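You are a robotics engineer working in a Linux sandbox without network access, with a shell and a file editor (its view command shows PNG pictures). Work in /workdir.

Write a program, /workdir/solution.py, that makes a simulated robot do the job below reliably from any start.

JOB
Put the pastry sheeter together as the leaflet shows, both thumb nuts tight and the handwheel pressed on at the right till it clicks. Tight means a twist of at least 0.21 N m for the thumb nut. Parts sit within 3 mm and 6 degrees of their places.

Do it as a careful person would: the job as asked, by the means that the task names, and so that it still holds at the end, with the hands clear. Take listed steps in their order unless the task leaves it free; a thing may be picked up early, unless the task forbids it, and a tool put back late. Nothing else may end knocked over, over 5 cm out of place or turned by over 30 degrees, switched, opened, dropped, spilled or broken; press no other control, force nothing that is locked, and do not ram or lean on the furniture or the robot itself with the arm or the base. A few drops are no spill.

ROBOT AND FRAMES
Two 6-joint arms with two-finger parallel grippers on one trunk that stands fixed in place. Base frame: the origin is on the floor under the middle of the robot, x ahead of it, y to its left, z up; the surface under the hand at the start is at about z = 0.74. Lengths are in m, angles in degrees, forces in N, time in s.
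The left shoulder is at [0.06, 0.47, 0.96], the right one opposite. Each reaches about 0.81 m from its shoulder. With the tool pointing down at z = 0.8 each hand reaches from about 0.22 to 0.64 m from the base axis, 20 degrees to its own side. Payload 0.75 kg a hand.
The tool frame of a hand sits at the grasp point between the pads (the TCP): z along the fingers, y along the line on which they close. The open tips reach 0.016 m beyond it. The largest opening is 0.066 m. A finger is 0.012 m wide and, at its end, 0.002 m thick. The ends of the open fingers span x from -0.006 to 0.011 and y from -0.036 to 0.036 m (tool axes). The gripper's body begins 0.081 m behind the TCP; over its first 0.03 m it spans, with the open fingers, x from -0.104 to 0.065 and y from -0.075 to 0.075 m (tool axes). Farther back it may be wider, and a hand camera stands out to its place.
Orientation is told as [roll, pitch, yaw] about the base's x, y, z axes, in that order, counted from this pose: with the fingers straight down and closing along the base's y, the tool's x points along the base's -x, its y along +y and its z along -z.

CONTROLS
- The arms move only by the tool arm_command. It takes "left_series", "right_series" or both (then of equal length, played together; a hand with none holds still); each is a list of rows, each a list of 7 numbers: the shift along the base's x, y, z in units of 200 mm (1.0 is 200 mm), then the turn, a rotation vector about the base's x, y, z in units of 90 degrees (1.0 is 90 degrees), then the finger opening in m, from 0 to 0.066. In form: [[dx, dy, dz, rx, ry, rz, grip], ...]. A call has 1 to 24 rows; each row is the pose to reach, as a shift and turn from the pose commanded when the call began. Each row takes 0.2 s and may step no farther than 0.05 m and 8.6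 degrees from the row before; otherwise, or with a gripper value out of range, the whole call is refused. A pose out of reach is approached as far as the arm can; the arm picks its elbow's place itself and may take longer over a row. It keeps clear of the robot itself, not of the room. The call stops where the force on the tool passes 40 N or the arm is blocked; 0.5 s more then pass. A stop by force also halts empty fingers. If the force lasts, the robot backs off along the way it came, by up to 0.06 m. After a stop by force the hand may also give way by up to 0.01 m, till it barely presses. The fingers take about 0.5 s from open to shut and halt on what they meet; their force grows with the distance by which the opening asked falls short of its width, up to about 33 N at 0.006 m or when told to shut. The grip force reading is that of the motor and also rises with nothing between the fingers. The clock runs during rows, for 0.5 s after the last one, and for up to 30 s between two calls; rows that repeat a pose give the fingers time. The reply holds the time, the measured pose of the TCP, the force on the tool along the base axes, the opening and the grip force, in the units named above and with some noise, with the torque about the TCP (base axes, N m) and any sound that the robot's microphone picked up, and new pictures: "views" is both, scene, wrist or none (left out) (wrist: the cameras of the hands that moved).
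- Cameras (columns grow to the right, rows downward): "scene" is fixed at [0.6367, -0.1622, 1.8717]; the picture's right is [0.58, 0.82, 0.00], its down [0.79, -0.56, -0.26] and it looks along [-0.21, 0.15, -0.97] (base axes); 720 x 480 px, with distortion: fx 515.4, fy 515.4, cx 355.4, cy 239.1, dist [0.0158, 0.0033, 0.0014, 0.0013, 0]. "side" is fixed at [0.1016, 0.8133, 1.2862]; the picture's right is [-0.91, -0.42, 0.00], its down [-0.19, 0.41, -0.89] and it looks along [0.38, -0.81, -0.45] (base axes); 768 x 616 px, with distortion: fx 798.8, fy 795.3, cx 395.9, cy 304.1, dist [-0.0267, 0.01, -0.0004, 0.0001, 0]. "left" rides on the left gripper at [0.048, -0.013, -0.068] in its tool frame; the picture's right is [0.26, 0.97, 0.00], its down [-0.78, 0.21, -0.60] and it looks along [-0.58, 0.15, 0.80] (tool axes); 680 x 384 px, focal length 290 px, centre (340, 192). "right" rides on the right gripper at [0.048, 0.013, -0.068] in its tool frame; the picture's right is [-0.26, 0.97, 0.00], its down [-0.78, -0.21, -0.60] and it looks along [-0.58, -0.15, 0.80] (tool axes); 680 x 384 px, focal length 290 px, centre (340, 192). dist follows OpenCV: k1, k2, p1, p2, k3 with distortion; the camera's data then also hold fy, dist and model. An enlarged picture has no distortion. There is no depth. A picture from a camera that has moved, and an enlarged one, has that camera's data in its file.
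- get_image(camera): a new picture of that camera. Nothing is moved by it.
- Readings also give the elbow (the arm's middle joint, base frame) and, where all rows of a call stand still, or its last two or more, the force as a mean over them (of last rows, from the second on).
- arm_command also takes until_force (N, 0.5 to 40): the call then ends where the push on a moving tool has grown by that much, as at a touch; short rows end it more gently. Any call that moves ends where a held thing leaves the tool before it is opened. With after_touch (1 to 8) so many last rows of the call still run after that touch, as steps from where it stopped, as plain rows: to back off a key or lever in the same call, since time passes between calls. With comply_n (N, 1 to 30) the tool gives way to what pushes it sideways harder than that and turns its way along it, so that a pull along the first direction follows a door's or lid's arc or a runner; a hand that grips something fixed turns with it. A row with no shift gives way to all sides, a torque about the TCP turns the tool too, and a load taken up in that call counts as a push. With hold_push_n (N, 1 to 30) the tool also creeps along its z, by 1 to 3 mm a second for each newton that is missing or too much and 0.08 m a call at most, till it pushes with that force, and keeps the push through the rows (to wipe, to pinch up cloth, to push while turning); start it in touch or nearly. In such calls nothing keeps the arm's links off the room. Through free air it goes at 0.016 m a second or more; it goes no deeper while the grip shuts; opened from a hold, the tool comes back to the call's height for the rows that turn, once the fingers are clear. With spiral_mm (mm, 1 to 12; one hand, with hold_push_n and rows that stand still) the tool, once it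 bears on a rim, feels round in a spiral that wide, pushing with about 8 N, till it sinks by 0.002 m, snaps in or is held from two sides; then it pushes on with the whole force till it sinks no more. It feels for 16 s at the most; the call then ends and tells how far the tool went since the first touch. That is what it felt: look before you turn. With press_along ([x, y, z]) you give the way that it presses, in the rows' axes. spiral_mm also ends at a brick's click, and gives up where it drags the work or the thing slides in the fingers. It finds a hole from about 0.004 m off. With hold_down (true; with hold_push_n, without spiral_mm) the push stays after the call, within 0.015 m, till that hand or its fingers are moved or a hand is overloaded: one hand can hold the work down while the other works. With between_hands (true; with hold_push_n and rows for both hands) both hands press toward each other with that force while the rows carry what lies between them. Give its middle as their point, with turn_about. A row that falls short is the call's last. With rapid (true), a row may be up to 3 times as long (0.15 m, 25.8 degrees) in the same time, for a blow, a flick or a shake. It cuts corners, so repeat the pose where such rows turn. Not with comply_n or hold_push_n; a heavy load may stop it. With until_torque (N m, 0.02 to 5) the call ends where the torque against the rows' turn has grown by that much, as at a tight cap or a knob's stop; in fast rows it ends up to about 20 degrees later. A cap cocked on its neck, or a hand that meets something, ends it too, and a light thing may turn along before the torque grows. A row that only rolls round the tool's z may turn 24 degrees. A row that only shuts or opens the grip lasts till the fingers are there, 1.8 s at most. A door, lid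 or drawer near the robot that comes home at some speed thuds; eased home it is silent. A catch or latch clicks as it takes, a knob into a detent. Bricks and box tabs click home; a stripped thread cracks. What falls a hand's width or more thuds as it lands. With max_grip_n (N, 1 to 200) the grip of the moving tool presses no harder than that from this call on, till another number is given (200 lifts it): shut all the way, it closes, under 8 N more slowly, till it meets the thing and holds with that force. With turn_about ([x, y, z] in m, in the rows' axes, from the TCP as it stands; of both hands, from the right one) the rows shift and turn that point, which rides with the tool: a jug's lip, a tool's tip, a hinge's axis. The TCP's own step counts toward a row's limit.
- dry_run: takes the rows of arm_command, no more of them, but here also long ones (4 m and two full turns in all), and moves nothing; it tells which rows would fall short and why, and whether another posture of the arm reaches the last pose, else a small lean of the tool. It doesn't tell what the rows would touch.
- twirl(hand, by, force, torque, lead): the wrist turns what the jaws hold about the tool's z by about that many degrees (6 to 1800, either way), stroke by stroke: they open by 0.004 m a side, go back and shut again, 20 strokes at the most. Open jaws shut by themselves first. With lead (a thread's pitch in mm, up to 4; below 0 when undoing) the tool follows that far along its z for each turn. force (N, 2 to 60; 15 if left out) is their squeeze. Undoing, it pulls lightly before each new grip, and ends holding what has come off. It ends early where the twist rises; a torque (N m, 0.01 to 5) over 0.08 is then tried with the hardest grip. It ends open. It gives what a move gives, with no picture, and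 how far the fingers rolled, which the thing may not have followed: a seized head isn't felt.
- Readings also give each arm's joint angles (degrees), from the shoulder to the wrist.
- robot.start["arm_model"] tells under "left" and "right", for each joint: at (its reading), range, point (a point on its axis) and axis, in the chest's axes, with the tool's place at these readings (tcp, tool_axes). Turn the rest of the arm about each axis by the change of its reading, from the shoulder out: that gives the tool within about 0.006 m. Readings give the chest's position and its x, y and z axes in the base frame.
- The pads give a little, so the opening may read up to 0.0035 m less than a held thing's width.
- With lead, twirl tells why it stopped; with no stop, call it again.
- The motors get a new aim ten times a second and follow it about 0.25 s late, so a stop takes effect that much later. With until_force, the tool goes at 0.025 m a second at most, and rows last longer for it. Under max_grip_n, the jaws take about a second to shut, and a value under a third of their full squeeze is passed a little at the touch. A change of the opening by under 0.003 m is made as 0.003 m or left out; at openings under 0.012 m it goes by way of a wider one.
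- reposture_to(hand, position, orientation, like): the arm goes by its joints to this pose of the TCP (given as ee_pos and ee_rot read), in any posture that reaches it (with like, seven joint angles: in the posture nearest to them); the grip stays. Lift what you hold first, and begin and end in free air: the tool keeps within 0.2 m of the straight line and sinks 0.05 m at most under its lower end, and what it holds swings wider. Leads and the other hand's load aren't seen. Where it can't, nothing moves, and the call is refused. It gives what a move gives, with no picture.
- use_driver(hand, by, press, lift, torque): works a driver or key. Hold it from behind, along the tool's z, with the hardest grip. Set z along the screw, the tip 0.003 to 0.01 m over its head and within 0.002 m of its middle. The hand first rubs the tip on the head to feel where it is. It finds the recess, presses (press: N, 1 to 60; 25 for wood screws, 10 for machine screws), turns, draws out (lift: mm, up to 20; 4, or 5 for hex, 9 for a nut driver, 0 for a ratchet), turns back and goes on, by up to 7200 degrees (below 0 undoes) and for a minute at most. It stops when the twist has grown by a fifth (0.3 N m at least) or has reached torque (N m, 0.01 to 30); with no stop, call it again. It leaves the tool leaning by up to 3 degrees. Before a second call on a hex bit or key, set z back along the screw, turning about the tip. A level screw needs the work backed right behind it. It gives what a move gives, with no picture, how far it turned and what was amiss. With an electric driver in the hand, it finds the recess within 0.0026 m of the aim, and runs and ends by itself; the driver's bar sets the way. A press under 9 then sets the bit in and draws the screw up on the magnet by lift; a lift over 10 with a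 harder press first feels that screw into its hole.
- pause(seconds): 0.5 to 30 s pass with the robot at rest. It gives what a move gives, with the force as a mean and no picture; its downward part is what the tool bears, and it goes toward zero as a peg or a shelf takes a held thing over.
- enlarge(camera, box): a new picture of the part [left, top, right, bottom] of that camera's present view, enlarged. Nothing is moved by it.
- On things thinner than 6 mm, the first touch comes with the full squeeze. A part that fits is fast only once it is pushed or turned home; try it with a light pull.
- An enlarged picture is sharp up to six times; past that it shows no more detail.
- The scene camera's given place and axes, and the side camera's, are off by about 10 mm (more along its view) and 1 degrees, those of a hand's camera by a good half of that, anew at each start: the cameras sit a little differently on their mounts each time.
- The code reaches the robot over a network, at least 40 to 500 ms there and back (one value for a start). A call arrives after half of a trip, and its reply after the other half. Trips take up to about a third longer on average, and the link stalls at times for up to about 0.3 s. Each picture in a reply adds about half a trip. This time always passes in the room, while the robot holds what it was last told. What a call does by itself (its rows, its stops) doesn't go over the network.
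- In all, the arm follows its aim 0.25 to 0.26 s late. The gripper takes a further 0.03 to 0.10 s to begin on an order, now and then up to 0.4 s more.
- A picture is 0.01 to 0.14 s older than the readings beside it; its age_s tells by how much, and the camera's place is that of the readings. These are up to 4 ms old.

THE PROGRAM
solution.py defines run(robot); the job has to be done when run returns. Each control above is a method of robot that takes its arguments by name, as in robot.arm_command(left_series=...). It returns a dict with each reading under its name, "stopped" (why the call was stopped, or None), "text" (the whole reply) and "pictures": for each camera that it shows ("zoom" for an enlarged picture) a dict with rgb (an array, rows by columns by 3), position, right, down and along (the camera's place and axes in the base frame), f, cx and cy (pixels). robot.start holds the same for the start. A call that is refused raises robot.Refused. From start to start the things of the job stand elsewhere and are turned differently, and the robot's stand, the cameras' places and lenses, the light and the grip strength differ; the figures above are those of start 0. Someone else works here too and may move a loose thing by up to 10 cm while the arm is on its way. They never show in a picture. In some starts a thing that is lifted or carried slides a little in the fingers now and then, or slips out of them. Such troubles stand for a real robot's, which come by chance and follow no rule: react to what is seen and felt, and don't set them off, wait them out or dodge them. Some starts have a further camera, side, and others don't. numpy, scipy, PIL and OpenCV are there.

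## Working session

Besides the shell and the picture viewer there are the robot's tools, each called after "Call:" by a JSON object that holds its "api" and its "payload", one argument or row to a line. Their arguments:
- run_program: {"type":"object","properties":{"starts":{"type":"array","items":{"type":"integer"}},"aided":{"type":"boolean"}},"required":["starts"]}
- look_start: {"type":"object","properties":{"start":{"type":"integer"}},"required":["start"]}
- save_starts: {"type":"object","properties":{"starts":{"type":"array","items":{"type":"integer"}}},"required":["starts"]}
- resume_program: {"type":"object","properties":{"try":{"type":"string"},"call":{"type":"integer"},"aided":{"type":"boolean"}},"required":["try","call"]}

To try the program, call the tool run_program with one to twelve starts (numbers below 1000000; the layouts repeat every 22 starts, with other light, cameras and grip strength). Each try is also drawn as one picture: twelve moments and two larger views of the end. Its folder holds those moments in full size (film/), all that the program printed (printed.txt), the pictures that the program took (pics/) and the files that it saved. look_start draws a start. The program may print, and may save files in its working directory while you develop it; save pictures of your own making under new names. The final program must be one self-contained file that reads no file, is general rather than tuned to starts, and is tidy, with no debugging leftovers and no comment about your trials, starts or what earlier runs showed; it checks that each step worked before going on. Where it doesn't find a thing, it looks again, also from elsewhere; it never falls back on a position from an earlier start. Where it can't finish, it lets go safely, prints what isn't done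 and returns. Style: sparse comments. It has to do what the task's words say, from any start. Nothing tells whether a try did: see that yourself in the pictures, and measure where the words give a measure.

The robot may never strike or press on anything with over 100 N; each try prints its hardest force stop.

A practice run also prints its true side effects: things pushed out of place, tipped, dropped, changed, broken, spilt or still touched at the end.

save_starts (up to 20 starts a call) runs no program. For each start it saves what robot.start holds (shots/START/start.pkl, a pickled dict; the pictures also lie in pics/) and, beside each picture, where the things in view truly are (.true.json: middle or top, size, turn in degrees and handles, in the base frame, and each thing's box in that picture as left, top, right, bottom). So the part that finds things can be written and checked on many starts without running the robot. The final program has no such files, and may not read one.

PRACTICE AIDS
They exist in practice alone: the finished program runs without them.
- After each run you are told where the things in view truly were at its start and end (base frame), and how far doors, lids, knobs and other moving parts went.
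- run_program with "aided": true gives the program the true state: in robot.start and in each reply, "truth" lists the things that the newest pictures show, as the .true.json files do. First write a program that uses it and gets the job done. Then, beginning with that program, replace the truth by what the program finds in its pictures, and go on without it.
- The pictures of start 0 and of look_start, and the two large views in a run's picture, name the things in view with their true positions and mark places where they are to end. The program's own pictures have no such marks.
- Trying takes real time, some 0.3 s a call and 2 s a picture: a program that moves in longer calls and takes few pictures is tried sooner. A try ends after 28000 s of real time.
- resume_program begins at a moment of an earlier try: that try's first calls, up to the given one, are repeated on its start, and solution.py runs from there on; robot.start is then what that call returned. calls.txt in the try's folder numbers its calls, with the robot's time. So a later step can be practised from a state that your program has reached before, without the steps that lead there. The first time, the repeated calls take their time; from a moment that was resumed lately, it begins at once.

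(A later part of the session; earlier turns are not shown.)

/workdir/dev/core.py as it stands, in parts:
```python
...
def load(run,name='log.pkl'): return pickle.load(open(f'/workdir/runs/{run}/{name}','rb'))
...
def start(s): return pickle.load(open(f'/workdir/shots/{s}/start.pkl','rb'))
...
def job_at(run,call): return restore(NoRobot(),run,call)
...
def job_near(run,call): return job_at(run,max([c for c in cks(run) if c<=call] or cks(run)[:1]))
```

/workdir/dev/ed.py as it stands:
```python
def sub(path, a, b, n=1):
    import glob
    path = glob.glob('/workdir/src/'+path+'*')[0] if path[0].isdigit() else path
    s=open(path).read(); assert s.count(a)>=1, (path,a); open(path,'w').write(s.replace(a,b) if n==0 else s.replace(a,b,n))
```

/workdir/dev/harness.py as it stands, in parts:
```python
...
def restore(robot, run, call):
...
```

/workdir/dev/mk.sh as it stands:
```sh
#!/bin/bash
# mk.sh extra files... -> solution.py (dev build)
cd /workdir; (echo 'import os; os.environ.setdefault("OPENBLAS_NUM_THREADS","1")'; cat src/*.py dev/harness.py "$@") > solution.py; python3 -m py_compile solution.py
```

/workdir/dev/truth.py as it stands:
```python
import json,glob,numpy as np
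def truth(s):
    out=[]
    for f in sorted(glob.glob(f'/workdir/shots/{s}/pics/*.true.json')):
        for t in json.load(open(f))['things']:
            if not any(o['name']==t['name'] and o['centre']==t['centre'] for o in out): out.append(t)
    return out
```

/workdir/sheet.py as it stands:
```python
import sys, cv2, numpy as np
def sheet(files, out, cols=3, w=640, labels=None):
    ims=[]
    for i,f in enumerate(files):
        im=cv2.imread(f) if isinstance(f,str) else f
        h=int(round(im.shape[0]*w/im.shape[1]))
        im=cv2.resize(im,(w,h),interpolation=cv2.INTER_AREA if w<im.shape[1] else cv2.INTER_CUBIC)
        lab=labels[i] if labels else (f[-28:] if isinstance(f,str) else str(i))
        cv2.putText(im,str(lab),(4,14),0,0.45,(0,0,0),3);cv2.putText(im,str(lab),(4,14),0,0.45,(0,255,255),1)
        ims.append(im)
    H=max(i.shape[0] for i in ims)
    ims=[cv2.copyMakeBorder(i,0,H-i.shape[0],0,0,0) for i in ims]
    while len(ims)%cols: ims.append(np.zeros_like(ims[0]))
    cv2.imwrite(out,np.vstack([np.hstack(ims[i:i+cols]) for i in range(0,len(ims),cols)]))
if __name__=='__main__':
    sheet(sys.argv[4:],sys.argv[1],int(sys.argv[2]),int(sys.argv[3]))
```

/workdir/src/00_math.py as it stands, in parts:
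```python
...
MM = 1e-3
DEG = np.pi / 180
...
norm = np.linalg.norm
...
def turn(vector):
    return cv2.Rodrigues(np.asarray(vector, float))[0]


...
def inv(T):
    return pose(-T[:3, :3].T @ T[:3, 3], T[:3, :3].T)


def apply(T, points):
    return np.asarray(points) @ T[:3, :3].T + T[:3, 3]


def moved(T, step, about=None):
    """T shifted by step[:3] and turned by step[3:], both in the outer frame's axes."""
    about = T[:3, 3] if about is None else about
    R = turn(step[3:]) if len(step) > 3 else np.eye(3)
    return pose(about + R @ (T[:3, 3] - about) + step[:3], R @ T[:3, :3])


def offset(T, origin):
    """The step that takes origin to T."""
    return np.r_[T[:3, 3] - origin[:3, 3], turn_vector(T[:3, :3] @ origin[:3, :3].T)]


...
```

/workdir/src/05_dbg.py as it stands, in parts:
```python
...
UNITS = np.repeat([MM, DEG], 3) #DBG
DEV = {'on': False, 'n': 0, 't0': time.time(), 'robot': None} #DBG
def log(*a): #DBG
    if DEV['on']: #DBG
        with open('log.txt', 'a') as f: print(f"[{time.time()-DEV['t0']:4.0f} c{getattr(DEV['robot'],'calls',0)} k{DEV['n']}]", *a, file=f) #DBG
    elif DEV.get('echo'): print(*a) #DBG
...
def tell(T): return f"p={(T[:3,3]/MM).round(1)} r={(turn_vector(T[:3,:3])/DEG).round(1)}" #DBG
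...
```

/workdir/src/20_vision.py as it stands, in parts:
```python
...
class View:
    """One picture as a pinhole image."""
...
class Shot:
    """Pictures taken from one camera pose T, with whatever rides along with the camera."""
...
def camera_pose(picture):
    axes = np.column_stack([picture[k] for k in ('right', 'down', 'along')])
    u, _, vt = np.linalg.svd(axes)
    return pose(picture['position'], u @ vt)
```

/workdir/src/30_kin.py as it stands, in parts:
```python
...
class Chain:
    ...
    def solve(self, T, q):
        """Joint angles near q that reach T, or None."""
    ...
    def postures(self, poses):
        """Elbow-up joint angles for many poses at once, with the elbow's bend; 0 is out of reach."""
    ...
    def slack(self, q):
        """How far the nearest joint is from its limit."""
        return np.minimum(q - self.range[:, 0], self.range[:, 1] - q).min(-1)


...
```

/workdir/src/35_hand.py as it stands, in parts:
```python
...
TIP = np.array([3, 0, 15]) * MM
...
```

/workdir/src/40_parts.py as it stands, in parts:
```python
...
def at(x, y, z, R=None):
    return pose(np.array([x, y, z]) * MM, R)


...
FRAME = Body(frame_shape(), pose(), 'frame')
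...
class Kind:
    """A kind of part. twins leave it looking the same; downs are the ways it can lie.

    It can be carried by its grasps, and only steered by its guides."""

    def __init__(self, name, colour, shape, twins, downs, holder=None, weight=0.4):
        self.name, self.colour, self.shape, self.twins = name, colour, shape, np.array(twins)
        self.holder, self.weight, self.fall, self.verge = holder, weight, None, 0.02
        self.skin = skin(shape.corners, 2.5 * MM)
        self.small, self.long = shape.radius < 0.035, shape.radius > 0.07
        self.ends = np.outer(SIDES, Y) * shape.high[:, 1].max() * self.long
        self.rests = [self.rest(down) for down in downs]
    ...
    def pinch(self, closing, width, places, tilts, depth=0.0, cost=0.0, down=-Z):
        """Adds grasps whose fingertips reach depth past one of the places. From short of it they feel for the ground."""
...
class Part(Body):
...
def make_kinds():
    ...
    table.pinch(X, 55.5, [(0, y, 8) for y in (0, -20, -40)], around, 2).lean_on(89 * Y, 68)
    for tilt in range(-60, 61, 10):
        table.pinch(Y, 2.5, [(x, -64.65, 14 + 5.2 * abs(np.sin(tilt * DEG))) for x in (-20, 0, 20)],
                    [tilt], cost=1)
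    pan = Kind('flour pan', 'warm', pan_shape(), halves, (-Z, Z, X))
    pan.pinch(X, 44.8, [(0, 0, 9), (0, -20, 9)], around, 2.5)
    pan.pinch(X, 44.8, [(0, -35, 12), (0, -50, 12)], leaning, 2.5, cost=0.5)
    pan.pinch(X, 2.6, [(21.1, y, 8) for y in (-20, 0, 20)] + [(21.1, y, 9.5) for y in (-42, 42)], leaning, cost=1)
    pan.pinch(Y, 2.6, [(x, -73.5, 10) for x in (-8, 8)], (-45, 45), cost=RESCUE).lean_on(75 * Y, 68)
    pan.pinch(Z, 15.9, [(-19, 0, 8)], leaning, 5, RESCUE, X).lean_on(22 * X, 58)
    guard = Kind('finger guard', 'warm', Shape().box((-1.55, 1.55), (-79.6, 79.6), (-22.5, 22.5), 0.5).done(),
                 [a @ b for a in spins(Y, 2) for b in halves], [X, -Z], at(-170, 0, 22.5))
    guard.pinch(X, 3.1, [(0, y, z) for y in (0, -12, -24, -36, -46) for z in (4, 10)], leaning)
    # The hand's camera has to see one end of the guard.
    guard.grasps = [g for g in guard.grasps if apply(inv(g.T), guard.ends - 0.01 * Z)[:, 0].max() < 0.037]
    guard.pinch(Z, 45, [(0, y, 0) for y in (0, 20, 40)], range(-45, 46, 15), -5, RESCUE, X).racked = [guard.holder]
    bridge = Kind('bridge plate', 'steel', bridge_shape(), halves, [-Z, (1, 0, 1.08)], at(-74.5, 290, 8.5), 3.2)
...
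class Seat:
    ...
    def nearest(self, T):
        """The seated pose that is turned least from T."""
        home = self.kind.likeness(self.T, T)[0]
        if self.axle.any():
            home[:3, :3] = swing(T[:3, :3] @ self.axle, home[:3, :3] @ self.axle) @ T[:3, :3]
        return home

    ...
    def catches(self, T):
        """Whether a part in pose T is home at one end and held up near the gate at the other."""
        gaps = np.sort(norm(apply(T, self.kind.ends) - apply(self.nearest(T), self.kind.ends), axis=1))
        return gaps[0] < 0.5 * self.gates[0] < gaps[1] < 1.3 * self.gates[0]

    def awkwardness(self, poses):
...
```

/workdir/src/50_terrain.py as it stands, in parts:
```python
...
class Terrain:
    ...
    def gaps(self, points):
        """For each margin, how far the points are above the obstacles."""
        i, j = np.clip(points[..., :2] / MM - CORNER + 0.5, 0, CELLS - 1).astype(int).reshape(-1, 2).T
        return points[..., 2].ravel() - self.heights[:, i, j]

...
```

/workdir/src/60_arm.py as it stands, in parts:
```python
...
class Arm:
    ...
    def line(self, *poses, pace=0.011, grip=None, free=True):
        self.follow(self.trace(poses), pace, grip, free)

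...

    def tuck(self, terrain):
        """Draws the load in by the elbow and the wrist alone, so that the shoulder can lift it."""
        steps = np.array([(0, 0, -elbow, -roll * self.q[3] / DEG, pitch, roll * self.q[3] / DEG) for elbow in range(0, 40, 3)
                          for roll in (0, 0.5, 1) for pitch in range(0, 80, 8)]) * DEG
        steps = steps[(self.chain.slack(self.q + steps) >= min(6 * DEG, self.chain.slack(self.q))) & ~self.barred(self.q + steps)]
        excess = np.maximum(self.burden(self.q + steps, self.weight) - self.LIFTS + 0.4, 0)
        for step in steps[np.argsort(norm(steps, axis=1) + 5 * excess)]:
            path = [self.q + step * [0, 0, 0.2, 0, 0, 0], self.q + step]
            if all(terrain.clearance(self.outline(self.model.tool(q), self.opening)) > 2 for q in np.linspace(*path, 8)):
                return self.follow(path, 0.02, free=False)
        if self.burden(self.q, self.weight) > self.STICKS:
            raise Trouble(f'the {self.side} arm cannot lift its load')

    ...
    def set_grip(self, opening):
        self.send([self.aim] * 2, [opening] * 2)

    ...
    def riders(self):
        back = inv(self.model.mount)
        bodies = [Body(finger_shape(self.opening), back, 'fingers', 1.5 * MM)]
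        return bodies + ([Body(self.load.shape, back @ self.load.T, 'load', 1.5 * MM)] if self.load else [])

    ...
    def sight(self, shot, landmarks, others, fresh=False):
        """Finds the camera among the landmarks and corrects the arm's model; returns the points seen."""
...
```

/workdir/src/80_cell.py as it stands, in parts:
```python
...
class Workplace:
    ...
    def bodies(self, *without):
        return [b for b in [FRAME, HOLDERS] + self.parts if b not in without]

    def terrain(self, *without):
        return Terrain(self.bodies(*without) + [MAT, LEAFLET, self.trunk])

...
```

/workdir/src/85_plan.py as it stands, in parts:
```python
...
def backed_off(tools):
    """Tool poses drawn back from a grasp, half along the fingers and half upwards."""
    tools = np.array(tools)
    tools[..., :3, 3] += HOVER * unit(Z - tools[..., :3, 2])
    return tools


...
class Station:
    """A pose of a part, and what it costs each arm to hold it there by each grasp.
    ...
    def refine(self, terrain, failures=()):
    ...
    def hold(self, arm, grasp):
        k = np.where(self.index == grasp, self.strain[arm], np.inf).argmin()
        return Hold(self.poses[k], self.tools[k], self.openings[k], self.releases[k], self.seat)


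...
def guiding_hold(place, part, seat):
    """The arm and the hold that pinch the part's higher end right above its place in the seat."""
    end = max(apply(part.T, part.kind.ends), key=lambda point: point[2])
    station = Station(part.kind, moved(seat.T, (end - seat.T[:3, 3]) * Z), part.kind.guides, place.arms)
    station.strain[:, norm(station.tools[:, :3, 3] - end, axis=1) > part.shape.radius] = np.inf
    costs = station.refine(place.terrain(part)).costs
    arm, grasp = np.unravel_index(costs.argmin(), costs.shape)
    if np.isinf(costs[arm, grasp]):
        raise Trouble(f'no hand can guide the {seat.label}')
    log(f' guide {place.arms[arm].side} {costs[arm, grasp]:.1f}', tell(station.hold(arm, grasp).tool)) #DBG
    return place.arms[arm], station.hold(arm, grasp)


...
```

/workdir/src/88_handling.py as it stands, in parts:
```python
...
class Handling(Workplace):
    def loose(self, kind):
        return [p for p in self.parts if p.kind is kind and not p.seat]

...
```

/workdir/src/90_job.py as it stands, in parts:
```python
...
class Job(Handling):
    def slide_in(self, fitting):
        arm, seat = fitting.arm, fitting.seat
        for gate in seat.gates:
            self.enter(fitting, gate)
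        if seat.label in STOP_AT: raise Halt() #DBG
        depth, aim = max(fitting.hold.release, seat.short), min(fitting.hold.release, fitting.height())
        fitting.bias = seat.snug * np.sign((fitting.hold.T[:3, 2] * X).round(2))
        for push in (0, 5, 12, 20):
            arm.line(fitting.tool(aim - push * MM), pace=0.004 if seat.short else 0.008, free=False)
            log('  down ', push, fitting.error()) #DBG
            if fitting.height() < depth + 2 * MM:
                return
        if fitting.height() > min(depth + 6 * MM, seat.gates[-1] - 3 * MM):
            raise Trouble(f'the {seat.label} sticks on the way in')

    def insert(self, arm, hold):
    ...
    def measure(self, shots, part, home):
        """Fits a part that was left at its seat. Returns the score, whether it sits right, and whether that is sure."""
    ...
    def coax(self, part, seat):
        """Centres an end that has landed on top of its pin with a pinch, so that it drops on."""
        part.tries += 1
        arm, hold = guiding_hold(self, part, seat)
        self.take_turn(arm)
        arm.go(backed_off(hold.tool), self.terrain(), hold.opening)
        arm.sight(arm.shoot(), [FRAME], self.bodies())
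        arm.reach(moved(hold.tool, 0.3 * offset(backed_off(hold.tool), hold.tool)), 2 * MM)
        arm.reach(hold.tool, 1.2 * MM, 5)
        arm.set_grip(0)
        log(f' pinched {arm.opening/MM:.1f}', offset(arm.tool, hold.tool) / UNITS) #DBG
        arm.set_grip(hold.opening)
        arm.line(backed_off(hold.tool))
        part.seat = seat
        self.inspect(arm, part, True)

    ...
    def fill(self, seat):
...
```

View /workdir/v/a.png

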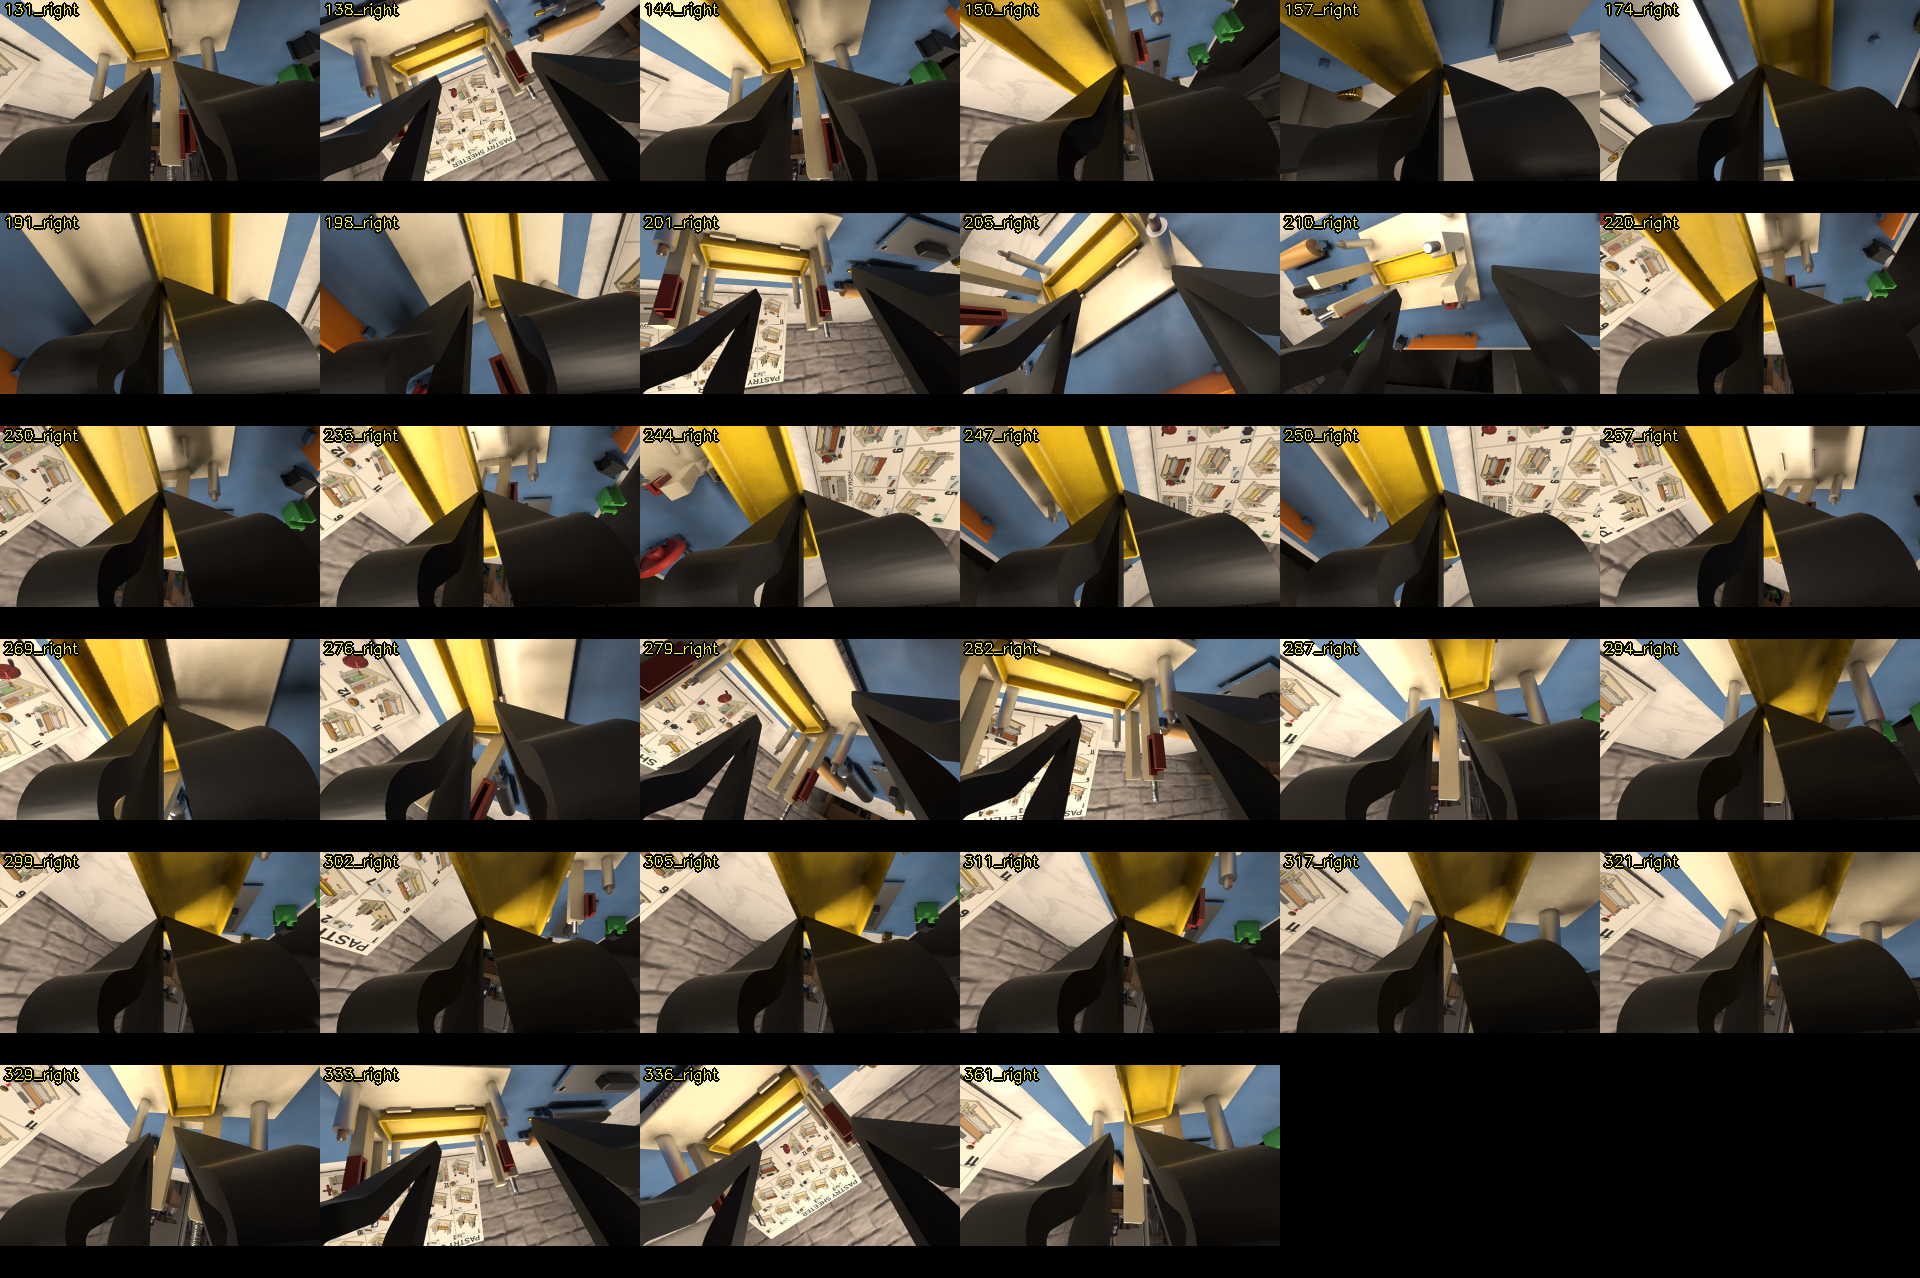

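```bash
cd /workdir; sed -n '/    def sight/,/^$/p;/    def shoot/,/^$/p' src/60_arm.py; sed -n '/^def locate_scene/,/^$/p' src/70_find.py; sed -n '/^def camera_pose/,/^$/p;/^def search(/,/^$/p' src/*.py; sed -n '/^class View/,/def project/p' src/20_vision.py; cat runs/050_start1278/pics/131_right.json; grep -n "def \|^class" src/30_kin.py
```

```text
    def shoot(self, *targets):
        """A picture from the hand, and a closer one of each group of world points."""
        picture = self.robot.get_image(camera=self.side)['pictures'][self.side]
        q = self.chain.solve(camera_pose(picture) @ inv(self.nominal), self.q)
        self.q = self.q if q is None else q
        shot = Shot(self.tool @ self.model.mount, [View(picture)], self.riders())
        for points in targets:
            shot.views += close_up(self.robot, self.side, shot, points)
        return shot

    def sight(self, shot, landmarks, others, fresh=False):
        """Finds the camera among the landmarks and corrects the arm's model; returns the points seen."""
        shot.T = self.tool @ self.model.mount
        doubt = self.model.doubt(self.q)
        slopes = lever(shot.T, np.zeros(3))[:3]
        wrong = np.sqrt(np.linalg.eigvalsh(slopes @ doubt @ slopes.T)[-1])
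        prior = np.linalg.inv(doubt * 1.5 + np.diag(np.repeat([1.0 * MM, 0.3 * DEG], 3) ** 2))
        if wrong > 2 * MM or fresh:
            located = search(shot, [shot], landmarks, others, prior, np.clip(wrong / 6, 1.5 * MM, 4 * MM))
        else:
            located = fit(shot, [shot], landmarks, others, 2.5 * MM, prior)
        for spread in (20, 7, 30, 12) if fresh else (7,):
            if located.score < (0.66 if fresh else 0.55) and located.count > 300:
                again = search(shot, [shot], landmarks, others, stiffness(spread * MM, spread * DEG / 7), (1 + spread / 8) * MM)
                log(f'  again {spread}: {located.score:.2f} -> {again.score:.2f}') #DBG
                located = again if again.score > located.score + 0.05 else located
                shot.T = located.T
        log(f'  sight {self.side} wrong {wrong/MM:.1f} score {located.score:.2f} n {located.count}', #DBG
            offset(shot.T, self.model.camera(self.q)) / UNITS) #DBG
        keep('sight', shot, landmarks, others) #DBG
        if located.score < (0.5 if fresh else 0.4) or located.count < 40:
            shot.T = self.tool @ self.model.mount
            return 0
        if not self.load:
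            self.model.learn(self.q, located)
        self.fix = shot.T @ inv(self.model.camera(self.q))
        return located.count

def locate_scene(shot, others=()):
    """Settles a fixed camera whose pose is off by a little, mostly by a turn about itself."""
    prior = hinged(shot.T, np.zeros(3), stiffness([6 * MM, 6 * MM, 12 * MM], 1.0 * DEG, shot.T[:3, :3]))
    return search(shot, [shot], [FRAME, MAT], others, prior, 5 * MM, 1500)

def search(free, shots, bodies, others, prior, grain, count=2500, finals=4, gap=6.0):
    """Like fit, but first tries many poses that prior allows; grain is their finest detail."""
    centre, steps = free.T.copy(), scatter(prior, count)
    sign = -1 if isinstance(free, Shot) else 1
    seen = []
    for shot in shots:
        for view in shot.views:
            parts = [shot.visible(view, body, others, 1.3 * gap) for body in bodies]
            P, t = (np.vstack([p[i] for p in parts]) for i in (0, 1))
            if len(P) > 8:
                some = np.linspace(0, len(P) - 1, min(len(P), 220)).astype(int)
                seen.append((view, inv(shot.T), P[some], t[some], len(P)))

def camera_pose(picture):
    axes = np.column_stack([picture[k] for k in ('right', 'down', 'along')])
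    u, _, vt = np.linalg.svd(axes)
    return pose(picture['position'], u @ vt)

class View:
    """One picture as a pinhole image."""

    def __init__(self, picture):
        self.rgb, self.f = picture['rgb'], float(picture['f'])
        self.c = np.array([picture['cx'], picture['cy']], float)
        self.size = np.array(self.rgb.shape[1::-1])
        if picture.get('dist') is not None:
            lens = np.array([[self.f, 0, self.c[0]], [0, picture['fy'], self.c[1]], [0, 0, 1]])
            ideal = np.array([[self.f, 0, self.c[0]], [0, self.f, self.c[1]], [0, 0, 1]])
            self.rgb = cv2.undistort(self.rgb, lens, np.asarray(picture['dist'], float), None, ideal)
        self.c -= 0.5
        self._levels, self._closeness = [], {}

    def level(self, k):
        if not self._levels:
            lifted = (self.rgb.astype(np.float32) + 12) ** 0.55 * 12
            self._levels = [cv2.GaussianBlur(lifted, (0, 0), 0.7)]
        while len(self._levels) <= k:
            self._levels.append(cv2.pyrDown(self._levels[-1]))
        return self._levels[k]

    def project(self, C):
{"position": [0.4786, -0.0729, 0.8779], "right": [-0.9636, 0.2674, 0.0022], "down": [0.0954, 0.3357, 0.9372], "along": [0.2498, 0.9033, -0.349], "f": 290.4, "cx": 340.0, "cy": 192.0, "age_s": 0.027}7:def read_pose(reply, side):
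12:class Chain:
15:    def __init__(self, start, side):
25:    def forward(self, q):
35:    def carry(self, qs, points):
43:    def jacobian(self, q):
47:    def solve(self, T, q):
59:    def postures(self, poses):
75:    def slack(self, q):
80:class Calibration:
86:    def __init__(self, chain, base, mount):
92:    def _use(self, x):
96:    def tool(self, q):
99:    def camera(self, q):
102:    def joints(self, T, q):
107:    def _slopes(self, q):
116:    def doubt(self, q):
121:    def learn(self, q, located):
```

```bash
cd /workdir; sed -n 59,75p src/30_kin.py; cat > dev/t_replay.py <<'P'
from core import *
def pic(run, n):
    f = glob.glob(f'/workdir/runs/{run}/pics/{n:03d}_*.png')[0]
    d = json.load(open(f[:-4] + '.json')); d['rgb'] = cv2.imread(f)[..., ::-1].copy(); return f.split('_')[-1][:-4], d
def shot_of(job, run, n, opening, zoom=False):
    side, p = pic(run, n); arm = job.arms[side == 'right']; arm.load = None; arm.opening = opening; arm.fix = np.eye(4)
    T = camera_pose(p) @ inv(arm.nominal)
    qs = np.array(arm.chain.postures(T[None])).reshape(-1, 6); qs = qs[np.isfinite(qs).all(1)]
    arm.q = arm.chain.solve(T, qs[np.argmax(arm.chain.slack(qs))])
    shot = Shot(arm.tool @ arm.model.mount, [View(p)] + ([View(pic(run, n + 1)[1])] if zoom else []), arm.riders())
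    return arm, shot
def look(job, run, idx, ns):
    seat = job.seats[idx]; job.parts = [p for p in job.parts if p.kind is not seat.kind]
    part = Part(seat.kind, seat.T); part.seat = seat; job.parts.append(part); shots = []
    for k, n in enumerate(ns):
        arm, shot = shot_of(job, run, n, 0.016 if k == 0 else 0.066, k > 0); shots.append(shot)
        arm.sight(shot, [FRAME], job.bodies()); r = job.measure(shots, part, True)
        print(n, [round(float(x), 2) for x in r], offset(part.T, seat.nearest(part.T)) / UNITS)
    print()
if __name__ == '__main__':
    job = job_near('051_start1278', 70)
    for ns in ((131, 135, 138), (198, 201, 205), (276, 279, 282), (329, 333, 336), (401, 404, 407)): look(job, '050_start1278', 0, ns)
P
cd dev; python3 t_replay.py
```

```text
    def postures(self, poses):
        """Elbow-up joint angles for many poses at once, with the elbow's bend; 0 is out of reach."""
        upright, points, axes = self.forward(np.zeros(6))
        signs = np.sign(axes[np.arange(6), [2, 1, 1, 2, 1, 2]])
        upper, fore = points[2] - points[1], norm(points[4] - points[2])
        R = poses[:, :3, :3] @ upright[:3, :3].T
        wrist = poses[:, :3, 3] - R @ (upright[:3, 3] - points[4]) - points[1]
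        heading = np.arctan2(wrist[:, 1], wrist[:, 0])
        bend = np.arccos(np.clip(((wrist ** 2).sum(1) - upper @ upper - fore ** 2) / (2 * norm(upper) * fore), -1, 1))
        slope = (np.arctan2(norm(wrist[:, :2], axis=1), wrist[:, 2])
                 - np.arctan2(fore * np.sin(bend), norm(upper) + fore * np.cos(bend)))
        crook = np.arctan2(upper[0], upper[2])
        W = Rotation.from_euler('ZY', np.c_[heading, slope + bend]).as_matrix().transpose(0, 2, 1) @ R
        return signs * np.c_[heading, slope - crook, bend + crook, np.arctan2(W[:, 1, 2], W[:, 0, 2]),
                             np.arccos(np.clip(W[:, 2, 2], -1, 1)), np.arctan2(W[:, 2, 1], -W[:, 2, 0])], bend

    def slack(self, q):Traceback (most recent call last):
  File "/workdir/dev/t_replay.py", line 22, in <module>
    for ns in ((131, 135, 138), (198, 201, 205), (276, 279, 282), (329, 333, 336), (401, 404, 407)): look(job, '050_start1278', 0, ns)
                                                                                                     ~~~~^^^^^^^^^^^^^^^^^^^^^^^^^^^^^
  File "/workdir/dev/t_replay.py", line 16, in look
    arm, shot = shot_of(job, run, n, 0.016 if k == 0 else 0.066, k > 0); shots.append(shot)
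                ~~~~~~~^^^^^^^^^^^^^^^^^^^^^^^^^^^^^^^^^^^^^^^^^^^^^^^^
  File "/workdir/dev/t_replay.py", line 8, in shot_of
    qs = np.array(arm.chain.postures(T[None])).reshape(-1, 6); qs = qs[np.isfinite(qs).all(1)]
         ~~~~~~~~^^^^^^^^^^^^^^^^^^^^^^^^^^^^^
ValueError: setting an array element with a sequence. The requested array has an inhomogeneous shape after 2 dimensions. The detected shape was (2, 1) + inhomogeneous part.
```

```bash
cd /workdir/dev; python3 - <<'P'
from ed import sub
sub('/workdir/dev/t_replay.py', '''    qs = np.array(arm.chain.postures(T[None])).reshape(-1, 6); qs = qs[np.isfinite(qs).all(1)]
''', '''    q = arm.chain.postures(T[None])[0][0]; qs = np.array([q, q * [1, 1, 1, 1, -1, 1] + [0, 0, 0, np.pi, 0, np.pi]]); qs = (qs + np.pi) % (2 * np.pi) - np.pi
''')
P
python3 t_replay.py
```

```text
131 [0.91, 1.0, 0.0] [-0.52  1.29  0.44  0.46  0.29  0.27]
135 [0.8, 0.0, 0.0] [-0.43  2.9  -0.09 -0.25 -2.25 -0.57]
138 [0.88, 0.0, 0.0] [-0.12  2.63 -0.01  0.08 -0.46  0.13]

198 [0.77, 0.0, 0.0] [ 2.89  4.38  3.93  0.73 -0.14 -0.42]
201 [0.8, 0.0, 0.0] [ 3.76  2.61  3.32 -0.21 -8.97 -0.75]
205 [0.83, 0.0, 0.0] [ 3.78  2.6   3.3  -0.22 -8.9  -0.73]

276 [0.82, 0.0, 0.0] [ 0.58 -1.33  4.15  0.61 -6.86  0.48]
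279 [0.78, 0.0, 0.0] [ 1.55  0.33  3.    0.13 -7.97  0.25]
282 [0.82, 0.0, 0.0] [ 1.4   0.37  3.15  0.02 -8.2   0.08]

329 [0.93, 0.0, 0.0] [ 2.17  1.32  4.45 -0.51 -7.52 -0.72]
333 [0.87, 0.0, 0.0] [ 2.8   2.42  3.18 -0.06 -8.61 -0.38]
336 [0.84, 0.0, 0.0] [ 2.8   2.47  3.2  -0.13 -8.61 -0.43]

401 [0.93, 0.0, 0.0] [ 2.68 -0.44  3.91 -0.31 -7.32 -0.17]
404 [0.83, 0.0, 0.0] [ 2.91  0.23  3.1   0.05 -8.43 -0.17]
407 [0.85, 0.0, 0.0] [ 2.97  0.24  3.11  0.04 -8.47 -0.1 ]
```

```bash
cd /workdir; python3 - <<'P'
import sys; sys.path.insert(0,'/workdir/dev'); from ed import sub
sub('40', '''    pan.pinch(Y, 2.6, [(x, -73.5, 10)''', '''    pan.guides = list(pan.grasps)
    pan.pinch(Y, 2.6, [(x, -73.5, 10)''')
sub('40', '''It can be carried by its grasps, and only steered by its guides."""''', '''It is carried by its grasps, and steered in its seat by its guides."""''')
sub('40', '''        """Whether a part in pose T is home at one end and held up near the gate at the other."""
''', '''        """Whether a part in pose T can be slid home, or is home at one end and held up near the gate at the other."""
''')
sub('40', '''        return gaps[0] < 0.5 * self.gates[0] < gaps[1] < 1.3 * self.gates[0]
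''', '''        return gaps[1] < 9 * MM if self.free.any() else gaps[0] < 0.5 * self.gates[0] < gaps[1] < 1.3 * self.gates[0]

    def lee(self, T):
        """The push towards its low side for a part in pose T."""
        return self.snug * X * np.sign(T[0, 2]) * (abs(T[0, 2]) > 4 * DEG)
''')
sub('90', '''        fitting.bias = seat.snug * np.sign((fitting.hold.T[:3, 2] * X).round(2))
''', '''        fitting.bias = seat.lee(fitting.hold.T)
''')
sub('85', '''    """The arm and the hold that pinch the part's higher end right above its place in the seat."""
    end = max(apply(part.T, part.kind.ends), key=lambda point: point[2])
    station = Station(part.kind, moved(seat.T, (end - seat.T[:3, 3]) * Z), part.kind.guides, place.arms)
    station.strain[:, norm(station.tools[:, :3, 3] - end, axis=1) > part.shape.radius] = np.inf
''', '''    """The arm and the hold that pinch a sliding part as it lies, or another's higher end right above its place."""
    if seat.free.any():
        station = Station(part.kind, part.T, part.kind.guides, place.arms)
    else:
        end = max(apply(part.T, part.kind.ends), key=lambda point: point[2])
        station = Station(part.kind, moved(seat.T, (end - seat.T[:3, 3]) * Z), part.kind.guides, place.arms)
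        station.strain[:, norm(station.tools[:, :3, 3] - end, axis=1) > part.shape.radius] = np.inf
''')
sub('90', '''        """Centres an end that has landed on top of its pin with a pinch, so that it drops on."""
''', '''        """Slides a part the last bit to its place, or pinches an end that lies on top of its pin so that it drops on."""
''')
sub('90', '''        arm.set_grip(hold.opening)
        arm.line(backed_off(hold.tool))
''', '''        if seat.free.any():
            arm.drag(seat.lee(part.T) + (seat.T - part.T)[:3, 3] * [1, 1, 0])
        arm.set_grip(hold.opening)
        arm.line(backed_off(arm.tool), free=False)
''')
sub('60', '''    def tuck(self, terrain):''', '''    def drag(self, shift):
        """Makes a small level move against friction, aiming past its end as far as need be."""
        goal = aim = moved(self.tool, shift)
        for _ in range(4):
            self.line(aim, pace=0.004, free=False)
            lag = offset(goal, self.tool)[:3] * [1, 1, 0]
            log('  drag', shift / MM, offset(self.tool, goal) / UNITS) #DBG
            if norm(lag) < 0.7 * MM:
                break
            aim = moved(aim, 0.6 * lag)
        self.line(self.tool, free=False)

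    def tuck(self, terrain):''')
P
cat > dev/t_coax.py <<'P'
from core import *
DEV['echo'] = True
for run, call in (('049_start1255', 136), ('049_start1257', 115), ('047_start1252', 125), ('046_start1225', 123), ('046_start1225', 180), ('047_start1234', 114), ('039_start164', 101)):
    job = job_at(run, call); seat = job.seats[0]; part = job.loose(seat.kind)[0]
    print(run, tell(part.T), seat.catches(part.T), seat.lee(part.T) / MM)
    try: arm, hold = guiding_hold(job, part, seat); print('   tip', apply(hold.tool, TIP) / MM, hold.opening)
    except Trouble as t: print(t)
DEV['echo'] = False
seen = set()
for d in sorted(glob.glob('/workdir/runs/04[679]_*')):
    run = d.split('/')[-1]; lay = int(run.split('start')[1]) % 22
    if lay in seen: continue
    seen.add(lay); job = job_near(run, 0); seat = job.seats[0]; part = job.loose(seat.kind)[0]; out = []
    for T in (at(0, 2.6, 15), at(2.5, 0, 18.2, turn(-8.5 * DEG * Y))):
        part.T = T
        st = Station(part.kind, part.T, part.kind.guides, job.arms).refine(job.terrain(part)); out.append(round(st.costs.min(), 1))
    print(lay, *out, end=' | ')
P
cd dev; python3 t_coax.py
```

```text
049_start1255 p=[ 3.8 -0.4 18.5] r=[-14.    1.  178.3] True [-2. -0. -0.]
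 guide left 2.4 p=[-21.3 -18.4  39.3] r=[117.3 112.6  -6.9]
   tip [-18.9  -19.62  24.27] 0.015600000000000001
049_start1257 p=[ 2.5 -1.  17.4] r=[ -9.5  -0.3 179.7] True [-2. -0. -0.]
 guide right 0.2 p=[-21.   -4.   39.1] r=[124.3 124.2   6.7]
   tip [-19.44  -0.99  24.19] 0.015600000000000001
047_start1252 p=[ 0.5  2.2 17.5] r=[ -9.7  -0.2 179.3] True [-2. -0. -0.]
 guide right 0.2 p=[-2.  -0.8 39.9] r=[124.6 123.7   6.9]
   tip [-0.32  2.19 24.97] 0.057800000000000004
046_start1225 p=[ 2.7 -0.2 18.2] r=[ 0.1 -8.6  0.1] True [-2. -0. -0.]
 guide right 0.2 p=[-21.8  -3.3  38.7] r=[122.7 123.    9.4]
   tip [-19.53  -0.25  23.9 ] 0.015600000000000001
046_start1225 p=[-0.7  2.6 15.2] r=[-0.1 -0.4 -0.1] True [-0. -0. -0.]
 guide right 0.3 p=[-22.  -20.3  39. ] r=[127.1 126.8   0.3]
   tip [-21.9  -17.32  24.04] 0.015600000000000001
047_start1234 p=[ 0.   2.7 15. ] r=[   0.9    0.1 -179.7] True [-0. -0. -0.]
 guide right 7.9 p=[-0.4 33.5 40.2] r=[-110.7  109.8   29.1]
   tip [-0.26 38.44 25.68] 0.057800000000000004
039_start164 p=[ 1.5 -0.9 18.1] r=[  13.4   -0.  -179. ] True [-2. -0. -0.]
 guide left 0.4 p=[ 18.9 -19.5  45.2] r=[116.  114.8  -6.5]
   tip [ 21.19 -20.45  30.13] 0.015600000000000001
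0 5.6 1.0 | 3 0.3 0.2 | 4 0.2 0.2 | 5 2.1 0.6 | 6 1.3 0.4 | 7 0.4 0.2 | 8 inf 17.8 | 9 inf 1.7 | 10 0.3 0.3 | 14 0.2 0.2 | 15 0.5 0.2 | 21 1.0 0.3 | 1 inf 2.6 | 2 6.5 1.4 | 11 6.9 1.7 | 12 0.2 0.2 | 13 0.3 0.3 | 16 0.2 0.2 | 17 5.4 0.5 | 18 inf 18.1 | 19 6.5 1.0 | 20 0.2 0.2 | 
```

```bash
cd /workdir; python3 - <<'P'
import sys; sys.path.insert(0,'/workdir/dev'); from ed import sub
sub('90', '''        shifted = shift > (2.1 if seat.free.any() else 2.4 if home or seat.screwed else 4) * MM
''', '''        play = min(1.9 + 0.3 * len(seat.failures), 2.8) if seat.free.any() else 2.4 if home or seat.screwed else 4
''')
sub('90', 'best.score > 0.45 and not shifted and not tilted', 'best.score > 0.45 and shift < play * MM and not tilted')
P
cat > dev/x_multi.py <<'P'
PATIENCE = 4
@harness
def run(robot):
    now = robot.start['time']
    def when(run, call): return float([l for l in open(f'/workdir/runs/{run}/calls.txt') if l.split()[0] == str(call)][0].split()[1])
    RUN, CALL, WHICH = min(CASES, key=lambda c: min(abs(when(c[0], c[1]) - now), abs(when(c[0], c[1] + 1) - now)))
    print(RUN, CALL, now); job = restore(robot, RUN, CALL)
    try:
        for i in WHICH:
            if not job.seats[i].done: job.fill(job.seats[i])
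    except Trouble as t: print('Giving up', t)
CASES = [('049_start1255', 136, [0]), ('049_start1257', 115, [0]), ('047_start1252', 125, [0]), ('047_start1234', 114, [0]), ('046_start1225', 180, [0])]
P
dev/mk.sh dev/x_multi.py; for c in "049_start1255 136" "049_start1257 115" "047_start1252 125" "047_start1234 114" "046_start1225 180"; do set -- $c; grep "^$2 " runs/$1/calls.txt; done
```

```text
136 225.0 s enlarge
115 195.3 s enlarge
125 228.9 s enlarge
114 237.7 s enlarge
180 288.8 s enlarge
```

Call:
{"api": "resume_program", "payload": {
  "try": "049_start1255",
  "call": 136
}}

```text
start 1255: the program ran to its end; ended at 259 s after 22 calls; force stops 0; side effects: none; picture: runs/052_start1255/film.png
truly, at the start (base frame, m): flour pan middle [0.474, -0.285, 0.763], turned -90.0 degrees; lower bearing middle [0.397, 0.502, 0.75], turned -87.0 degrees; lower bearing middle [0.347, 0.318, 0.768], turned 44.0 degrees; gap block middle [0.348, 0.424, 0.775], turned 173.0 degrees; gap block middle [0.45, 0.521, 0.757], turned 28.0 degrees; top block middle [0.556, 0.472, 0.768], turned 5.0 degrees; top block middle [0.479, -0.109, 0.768], turned 115.0 degrees; steel roller middle [0.565, 0.326, 0.777], turned 0.0 degrees; wooden roller middle [0.645, 0.334, 0.777], turned 0.0 degrees; dough table middle [0.554, -0.255, 0.766], turned -90.0 degrees; dough table middle [0.629, -0.333, 0.766], turned 88.0 degrees; finger guard middle [0.385, 0.045, 0.777], turned -90.0 degrees; bridge plate middle [0.481, 0.335, 0.777], turned -90.0 degrees; thumb nut middle [0.393, -0.214, 0.764], turned -145.0 degrees; thumb nut middle [0.372, -0.45, 0.749], turned 147.0 degrees; handwheel middle [0.407, -0.154, 0.793], turned 0.0 degrees
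truly, at the end (base frame, m): flour pan middle [0.555, 0.046, 0.778], turned -90.0 degrees; lower bearing middle [0.397, 0.502, 0.75], turned -87.0 degrees; lower bearing middle [0.347, 0.318, 0.768], turned 44.0 degrees; gap block middle [0.348, 0.424, 0.775], turned 173.0 degrees; gap block middle [0.45, 0.521, 0.757], turned 28.0 degrees; top block middle [0.556, 0.472, 0.768], turned 5.0 degrees; top block middle [0.479, -0.109, 0.768], turned 115.0 degrees; steel roller middle [0.565, 0.326, 0.777], turned 0.0 degrees; wooden roller middle [0.645, 0.334, 0.777], turned 0.0 degrees; dough table middle [0.554, -0.255, 0.766], turned -90.0 degrees; dough table middle [0.629, -0.333, 0.766], turned 88.0 degrees; finger guard middle [0.385, 0.045, 0.777], turned -90.0 degrees; bridge plate middle [0.481, 0.335, 0.777], turned -90.0 degrees; thumb nut middle [0.393, -0.214, 0.764], turned -145.0 degrees; thumb nut middle [0.372, -0.45, 0.749], turned 147.0 degrees; handwheel middle [0.407, -0.154, 0.793], turned 0.0 degrees
049_start1255 136 225.0
```

Call:
{"api": "resume_program", "payload": {
  "try": "047_start1252",
  "call": 125
}}

```text
start 1252: the program ran to its end; ended at 265 s after 22 calls; force stops 0; side effects: none; picture: runs/053_start1252/film.png
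truly, at the start (base frame, m): flour pan middle [0.341, -0.461, 0.763], turned -104.0 degrees; lower bearing middle [0.408, 0.298, 0.768], turned 139.0 degrees; lower bearing middle [0.491, 0.279, 0.768], turned -121.0 degrees; gap block middle [0.383, -0.01, 0.775], turned 167.0 degrees; gap block middle [0.379, 0.111, 0.775], turned 168.0 degrees; top block middle [0.442, 0.022, 0.768], turned -98.0 degrees; top block middle [0.49, -0.009, 0.768], turned -128.0 degrees; steel roller middle [0.58, 0.109, 0.777], turned -14.0 degrees; wooden roller middle [0.66, 0.097, 0.777], turned -14.0 degrees; dough table middle [0.426, -0.452, 0.766], turned -104.0 degrees; dough table middle [0.558, -0.525, 0.765], turned -59.0 degrees; finger guard middle [0.336, -0.119, 0.777], turned -104.0 degrees; bridge plate middle [0.501, 0.138, 0.777], turned -104.0 degrees; thumb nut middle [0.215, -0.453, 0.764], turned -55.0 degrees; thumb nut middle [0.256, -0.502, 0.764], turned -27.0 degrees; handwheel middle [0.308, -0.317, 0.793], turned -14.0 degrees
truly, at the end (base frame, m): flour pan middle [0.5, -0.162, 0.778], turned 76.0 degrees; lower bearing middle [0.408, 0.298, 0.768], turned 139.0 degrees; lower bearing middle [0.491, 0.279, 0.768], turned -121.0 degrees; gap block middle [0.383, -0.01, 0.775], turned 167.0 degrees; gap block middle [0.379, 0.111, 0.775], turned 168.0 degrees; top block middle [0.442, 0.022, 0.768], turned -98.0 degrees; top block middle [0.49, -0.009, 0.768], turned -128.0 degrees; steel roller middle [0.58, 0.109, 0.777], turned -14.0 degrees; wooden roller middle [0.66, 0.097, 0.777], turned -14.0 degrees; dough table middle [0.426, -0.452, 0.766], turned -104.0 degrees; dough table middle [0.558, -0.525, 0.765], turned -59.0 degrees;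 finger guard middle [0.336, -0.119, 0.777], turned -104.0 degrees; bridge plate middle [0.501, 0.138, 0.777], turned -104.0 degrees; thumb nut middle [0.215, -0.453, 0.764], turned -55.0 degrees; thumb nut middle [0.256, -0.502, 0.764], turned -27.0 degrees; handwheel middle [0.308, -0.317, 0.793], turned -14.0 degrees
047_start1252 125 228.9
```

Call:
{"api": "resume_program", "payload": {
  "try": "047_start1234",
  "call": 114
}}

```text
start 1234: the program ran to its end; ended at 277 s after 21 calls; force stops 0; side effects: none; picture: runs/054_start1234/film.png
truly, at the start (base frame, m): flour pan middle [0.439, -0.445, 0.763], turned 84.0 degrees; lower bearing middle [0.396, 0.395, 0.768], turned -2.0 degrees; lower bearing middle [0.49, 0.422, 0.753], turned -12.0 degrees; gap block middle [0.36, 0.244, 0.775], turned 97.0 degrees; gap block middle [0.326, 0.173, 0.775], turned 170.0 degrees; top block middle [0.333, 0.307, 0.768], turned -14.0 degrees; top block middle [0.348, 0.098, 0.768], turned 53.0 degrees; steel roller middle [0.543, 0.252, 0.777], turned -2.0 degrees; wooden roller middle [0.623, 0.257, 0.777], turned -2.0 degrees; dough table middle [0.52, -0.37, 0.766], turned 89.0 degrees; dough table middle [0.637, -0.41, 0.76], turned -88.0 degrees; finger guard middle [0.352, -0.021, 0.777], turned -92.0 degrees; bridge plate middle [0.459, 0.264, 0.777], turned -92.0 degrees; thumb nut middle [0.304, -0.328, 0.764], turned -116.0 degrees; thumb nut middle [0.301, -0.467, 0.749], turned 131.0 degrees; handwheel middle [0.365, -0.221, 0.793], turned -2.0 degrees
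truly, at the end (base frame, m): flour pan middle [0.521, -0.029, 0.778], turned -92.0 degrees; lower bearing middle [0.396, 0.395, 0.768], turned -2.0 degrees; lower bearing middle [0.49, 0.422, 0.753], turned -12.0 degrees; gap block middle [0.36, 0.244, 0.775], turned 97.0 degrees; gap block middle [0.326, 0.173, 0.775], turned 170.0 degrees; top block middle [0.333, 0.307, 0.768], turned -14.0 degrees; top block middle [0.348, 0.098, 0.768], turned 53.0 degrees; steel roller middle [0.543, 0.252, 0.777], turned -2.0 degrees; wooden roller middle [0.623, 0.257, 0.777], turned -2.0 degrees; dough table middle [0.52, -0.37, 0.766], turned 89.0 degrees; dough table middle [0.637, -0.41, 0.76], turned -88.0 degrees; finger guard middle [0.352, -0.021, 0.777], turned -92.0 degrees; bridge plate middle [0.459, 0.264, 0.777], turned -92.0 degrees; thumb nut middle [0.304, -0.328, 0.764], turned -116.0 degrees; thumb nut middle [0.301, -0.467, 0.749], turned 131.0 degrees; handwheel middle [0.365, -0.221, 0.793], turned -2.0 degrees
047_start1234 114 237.7
```

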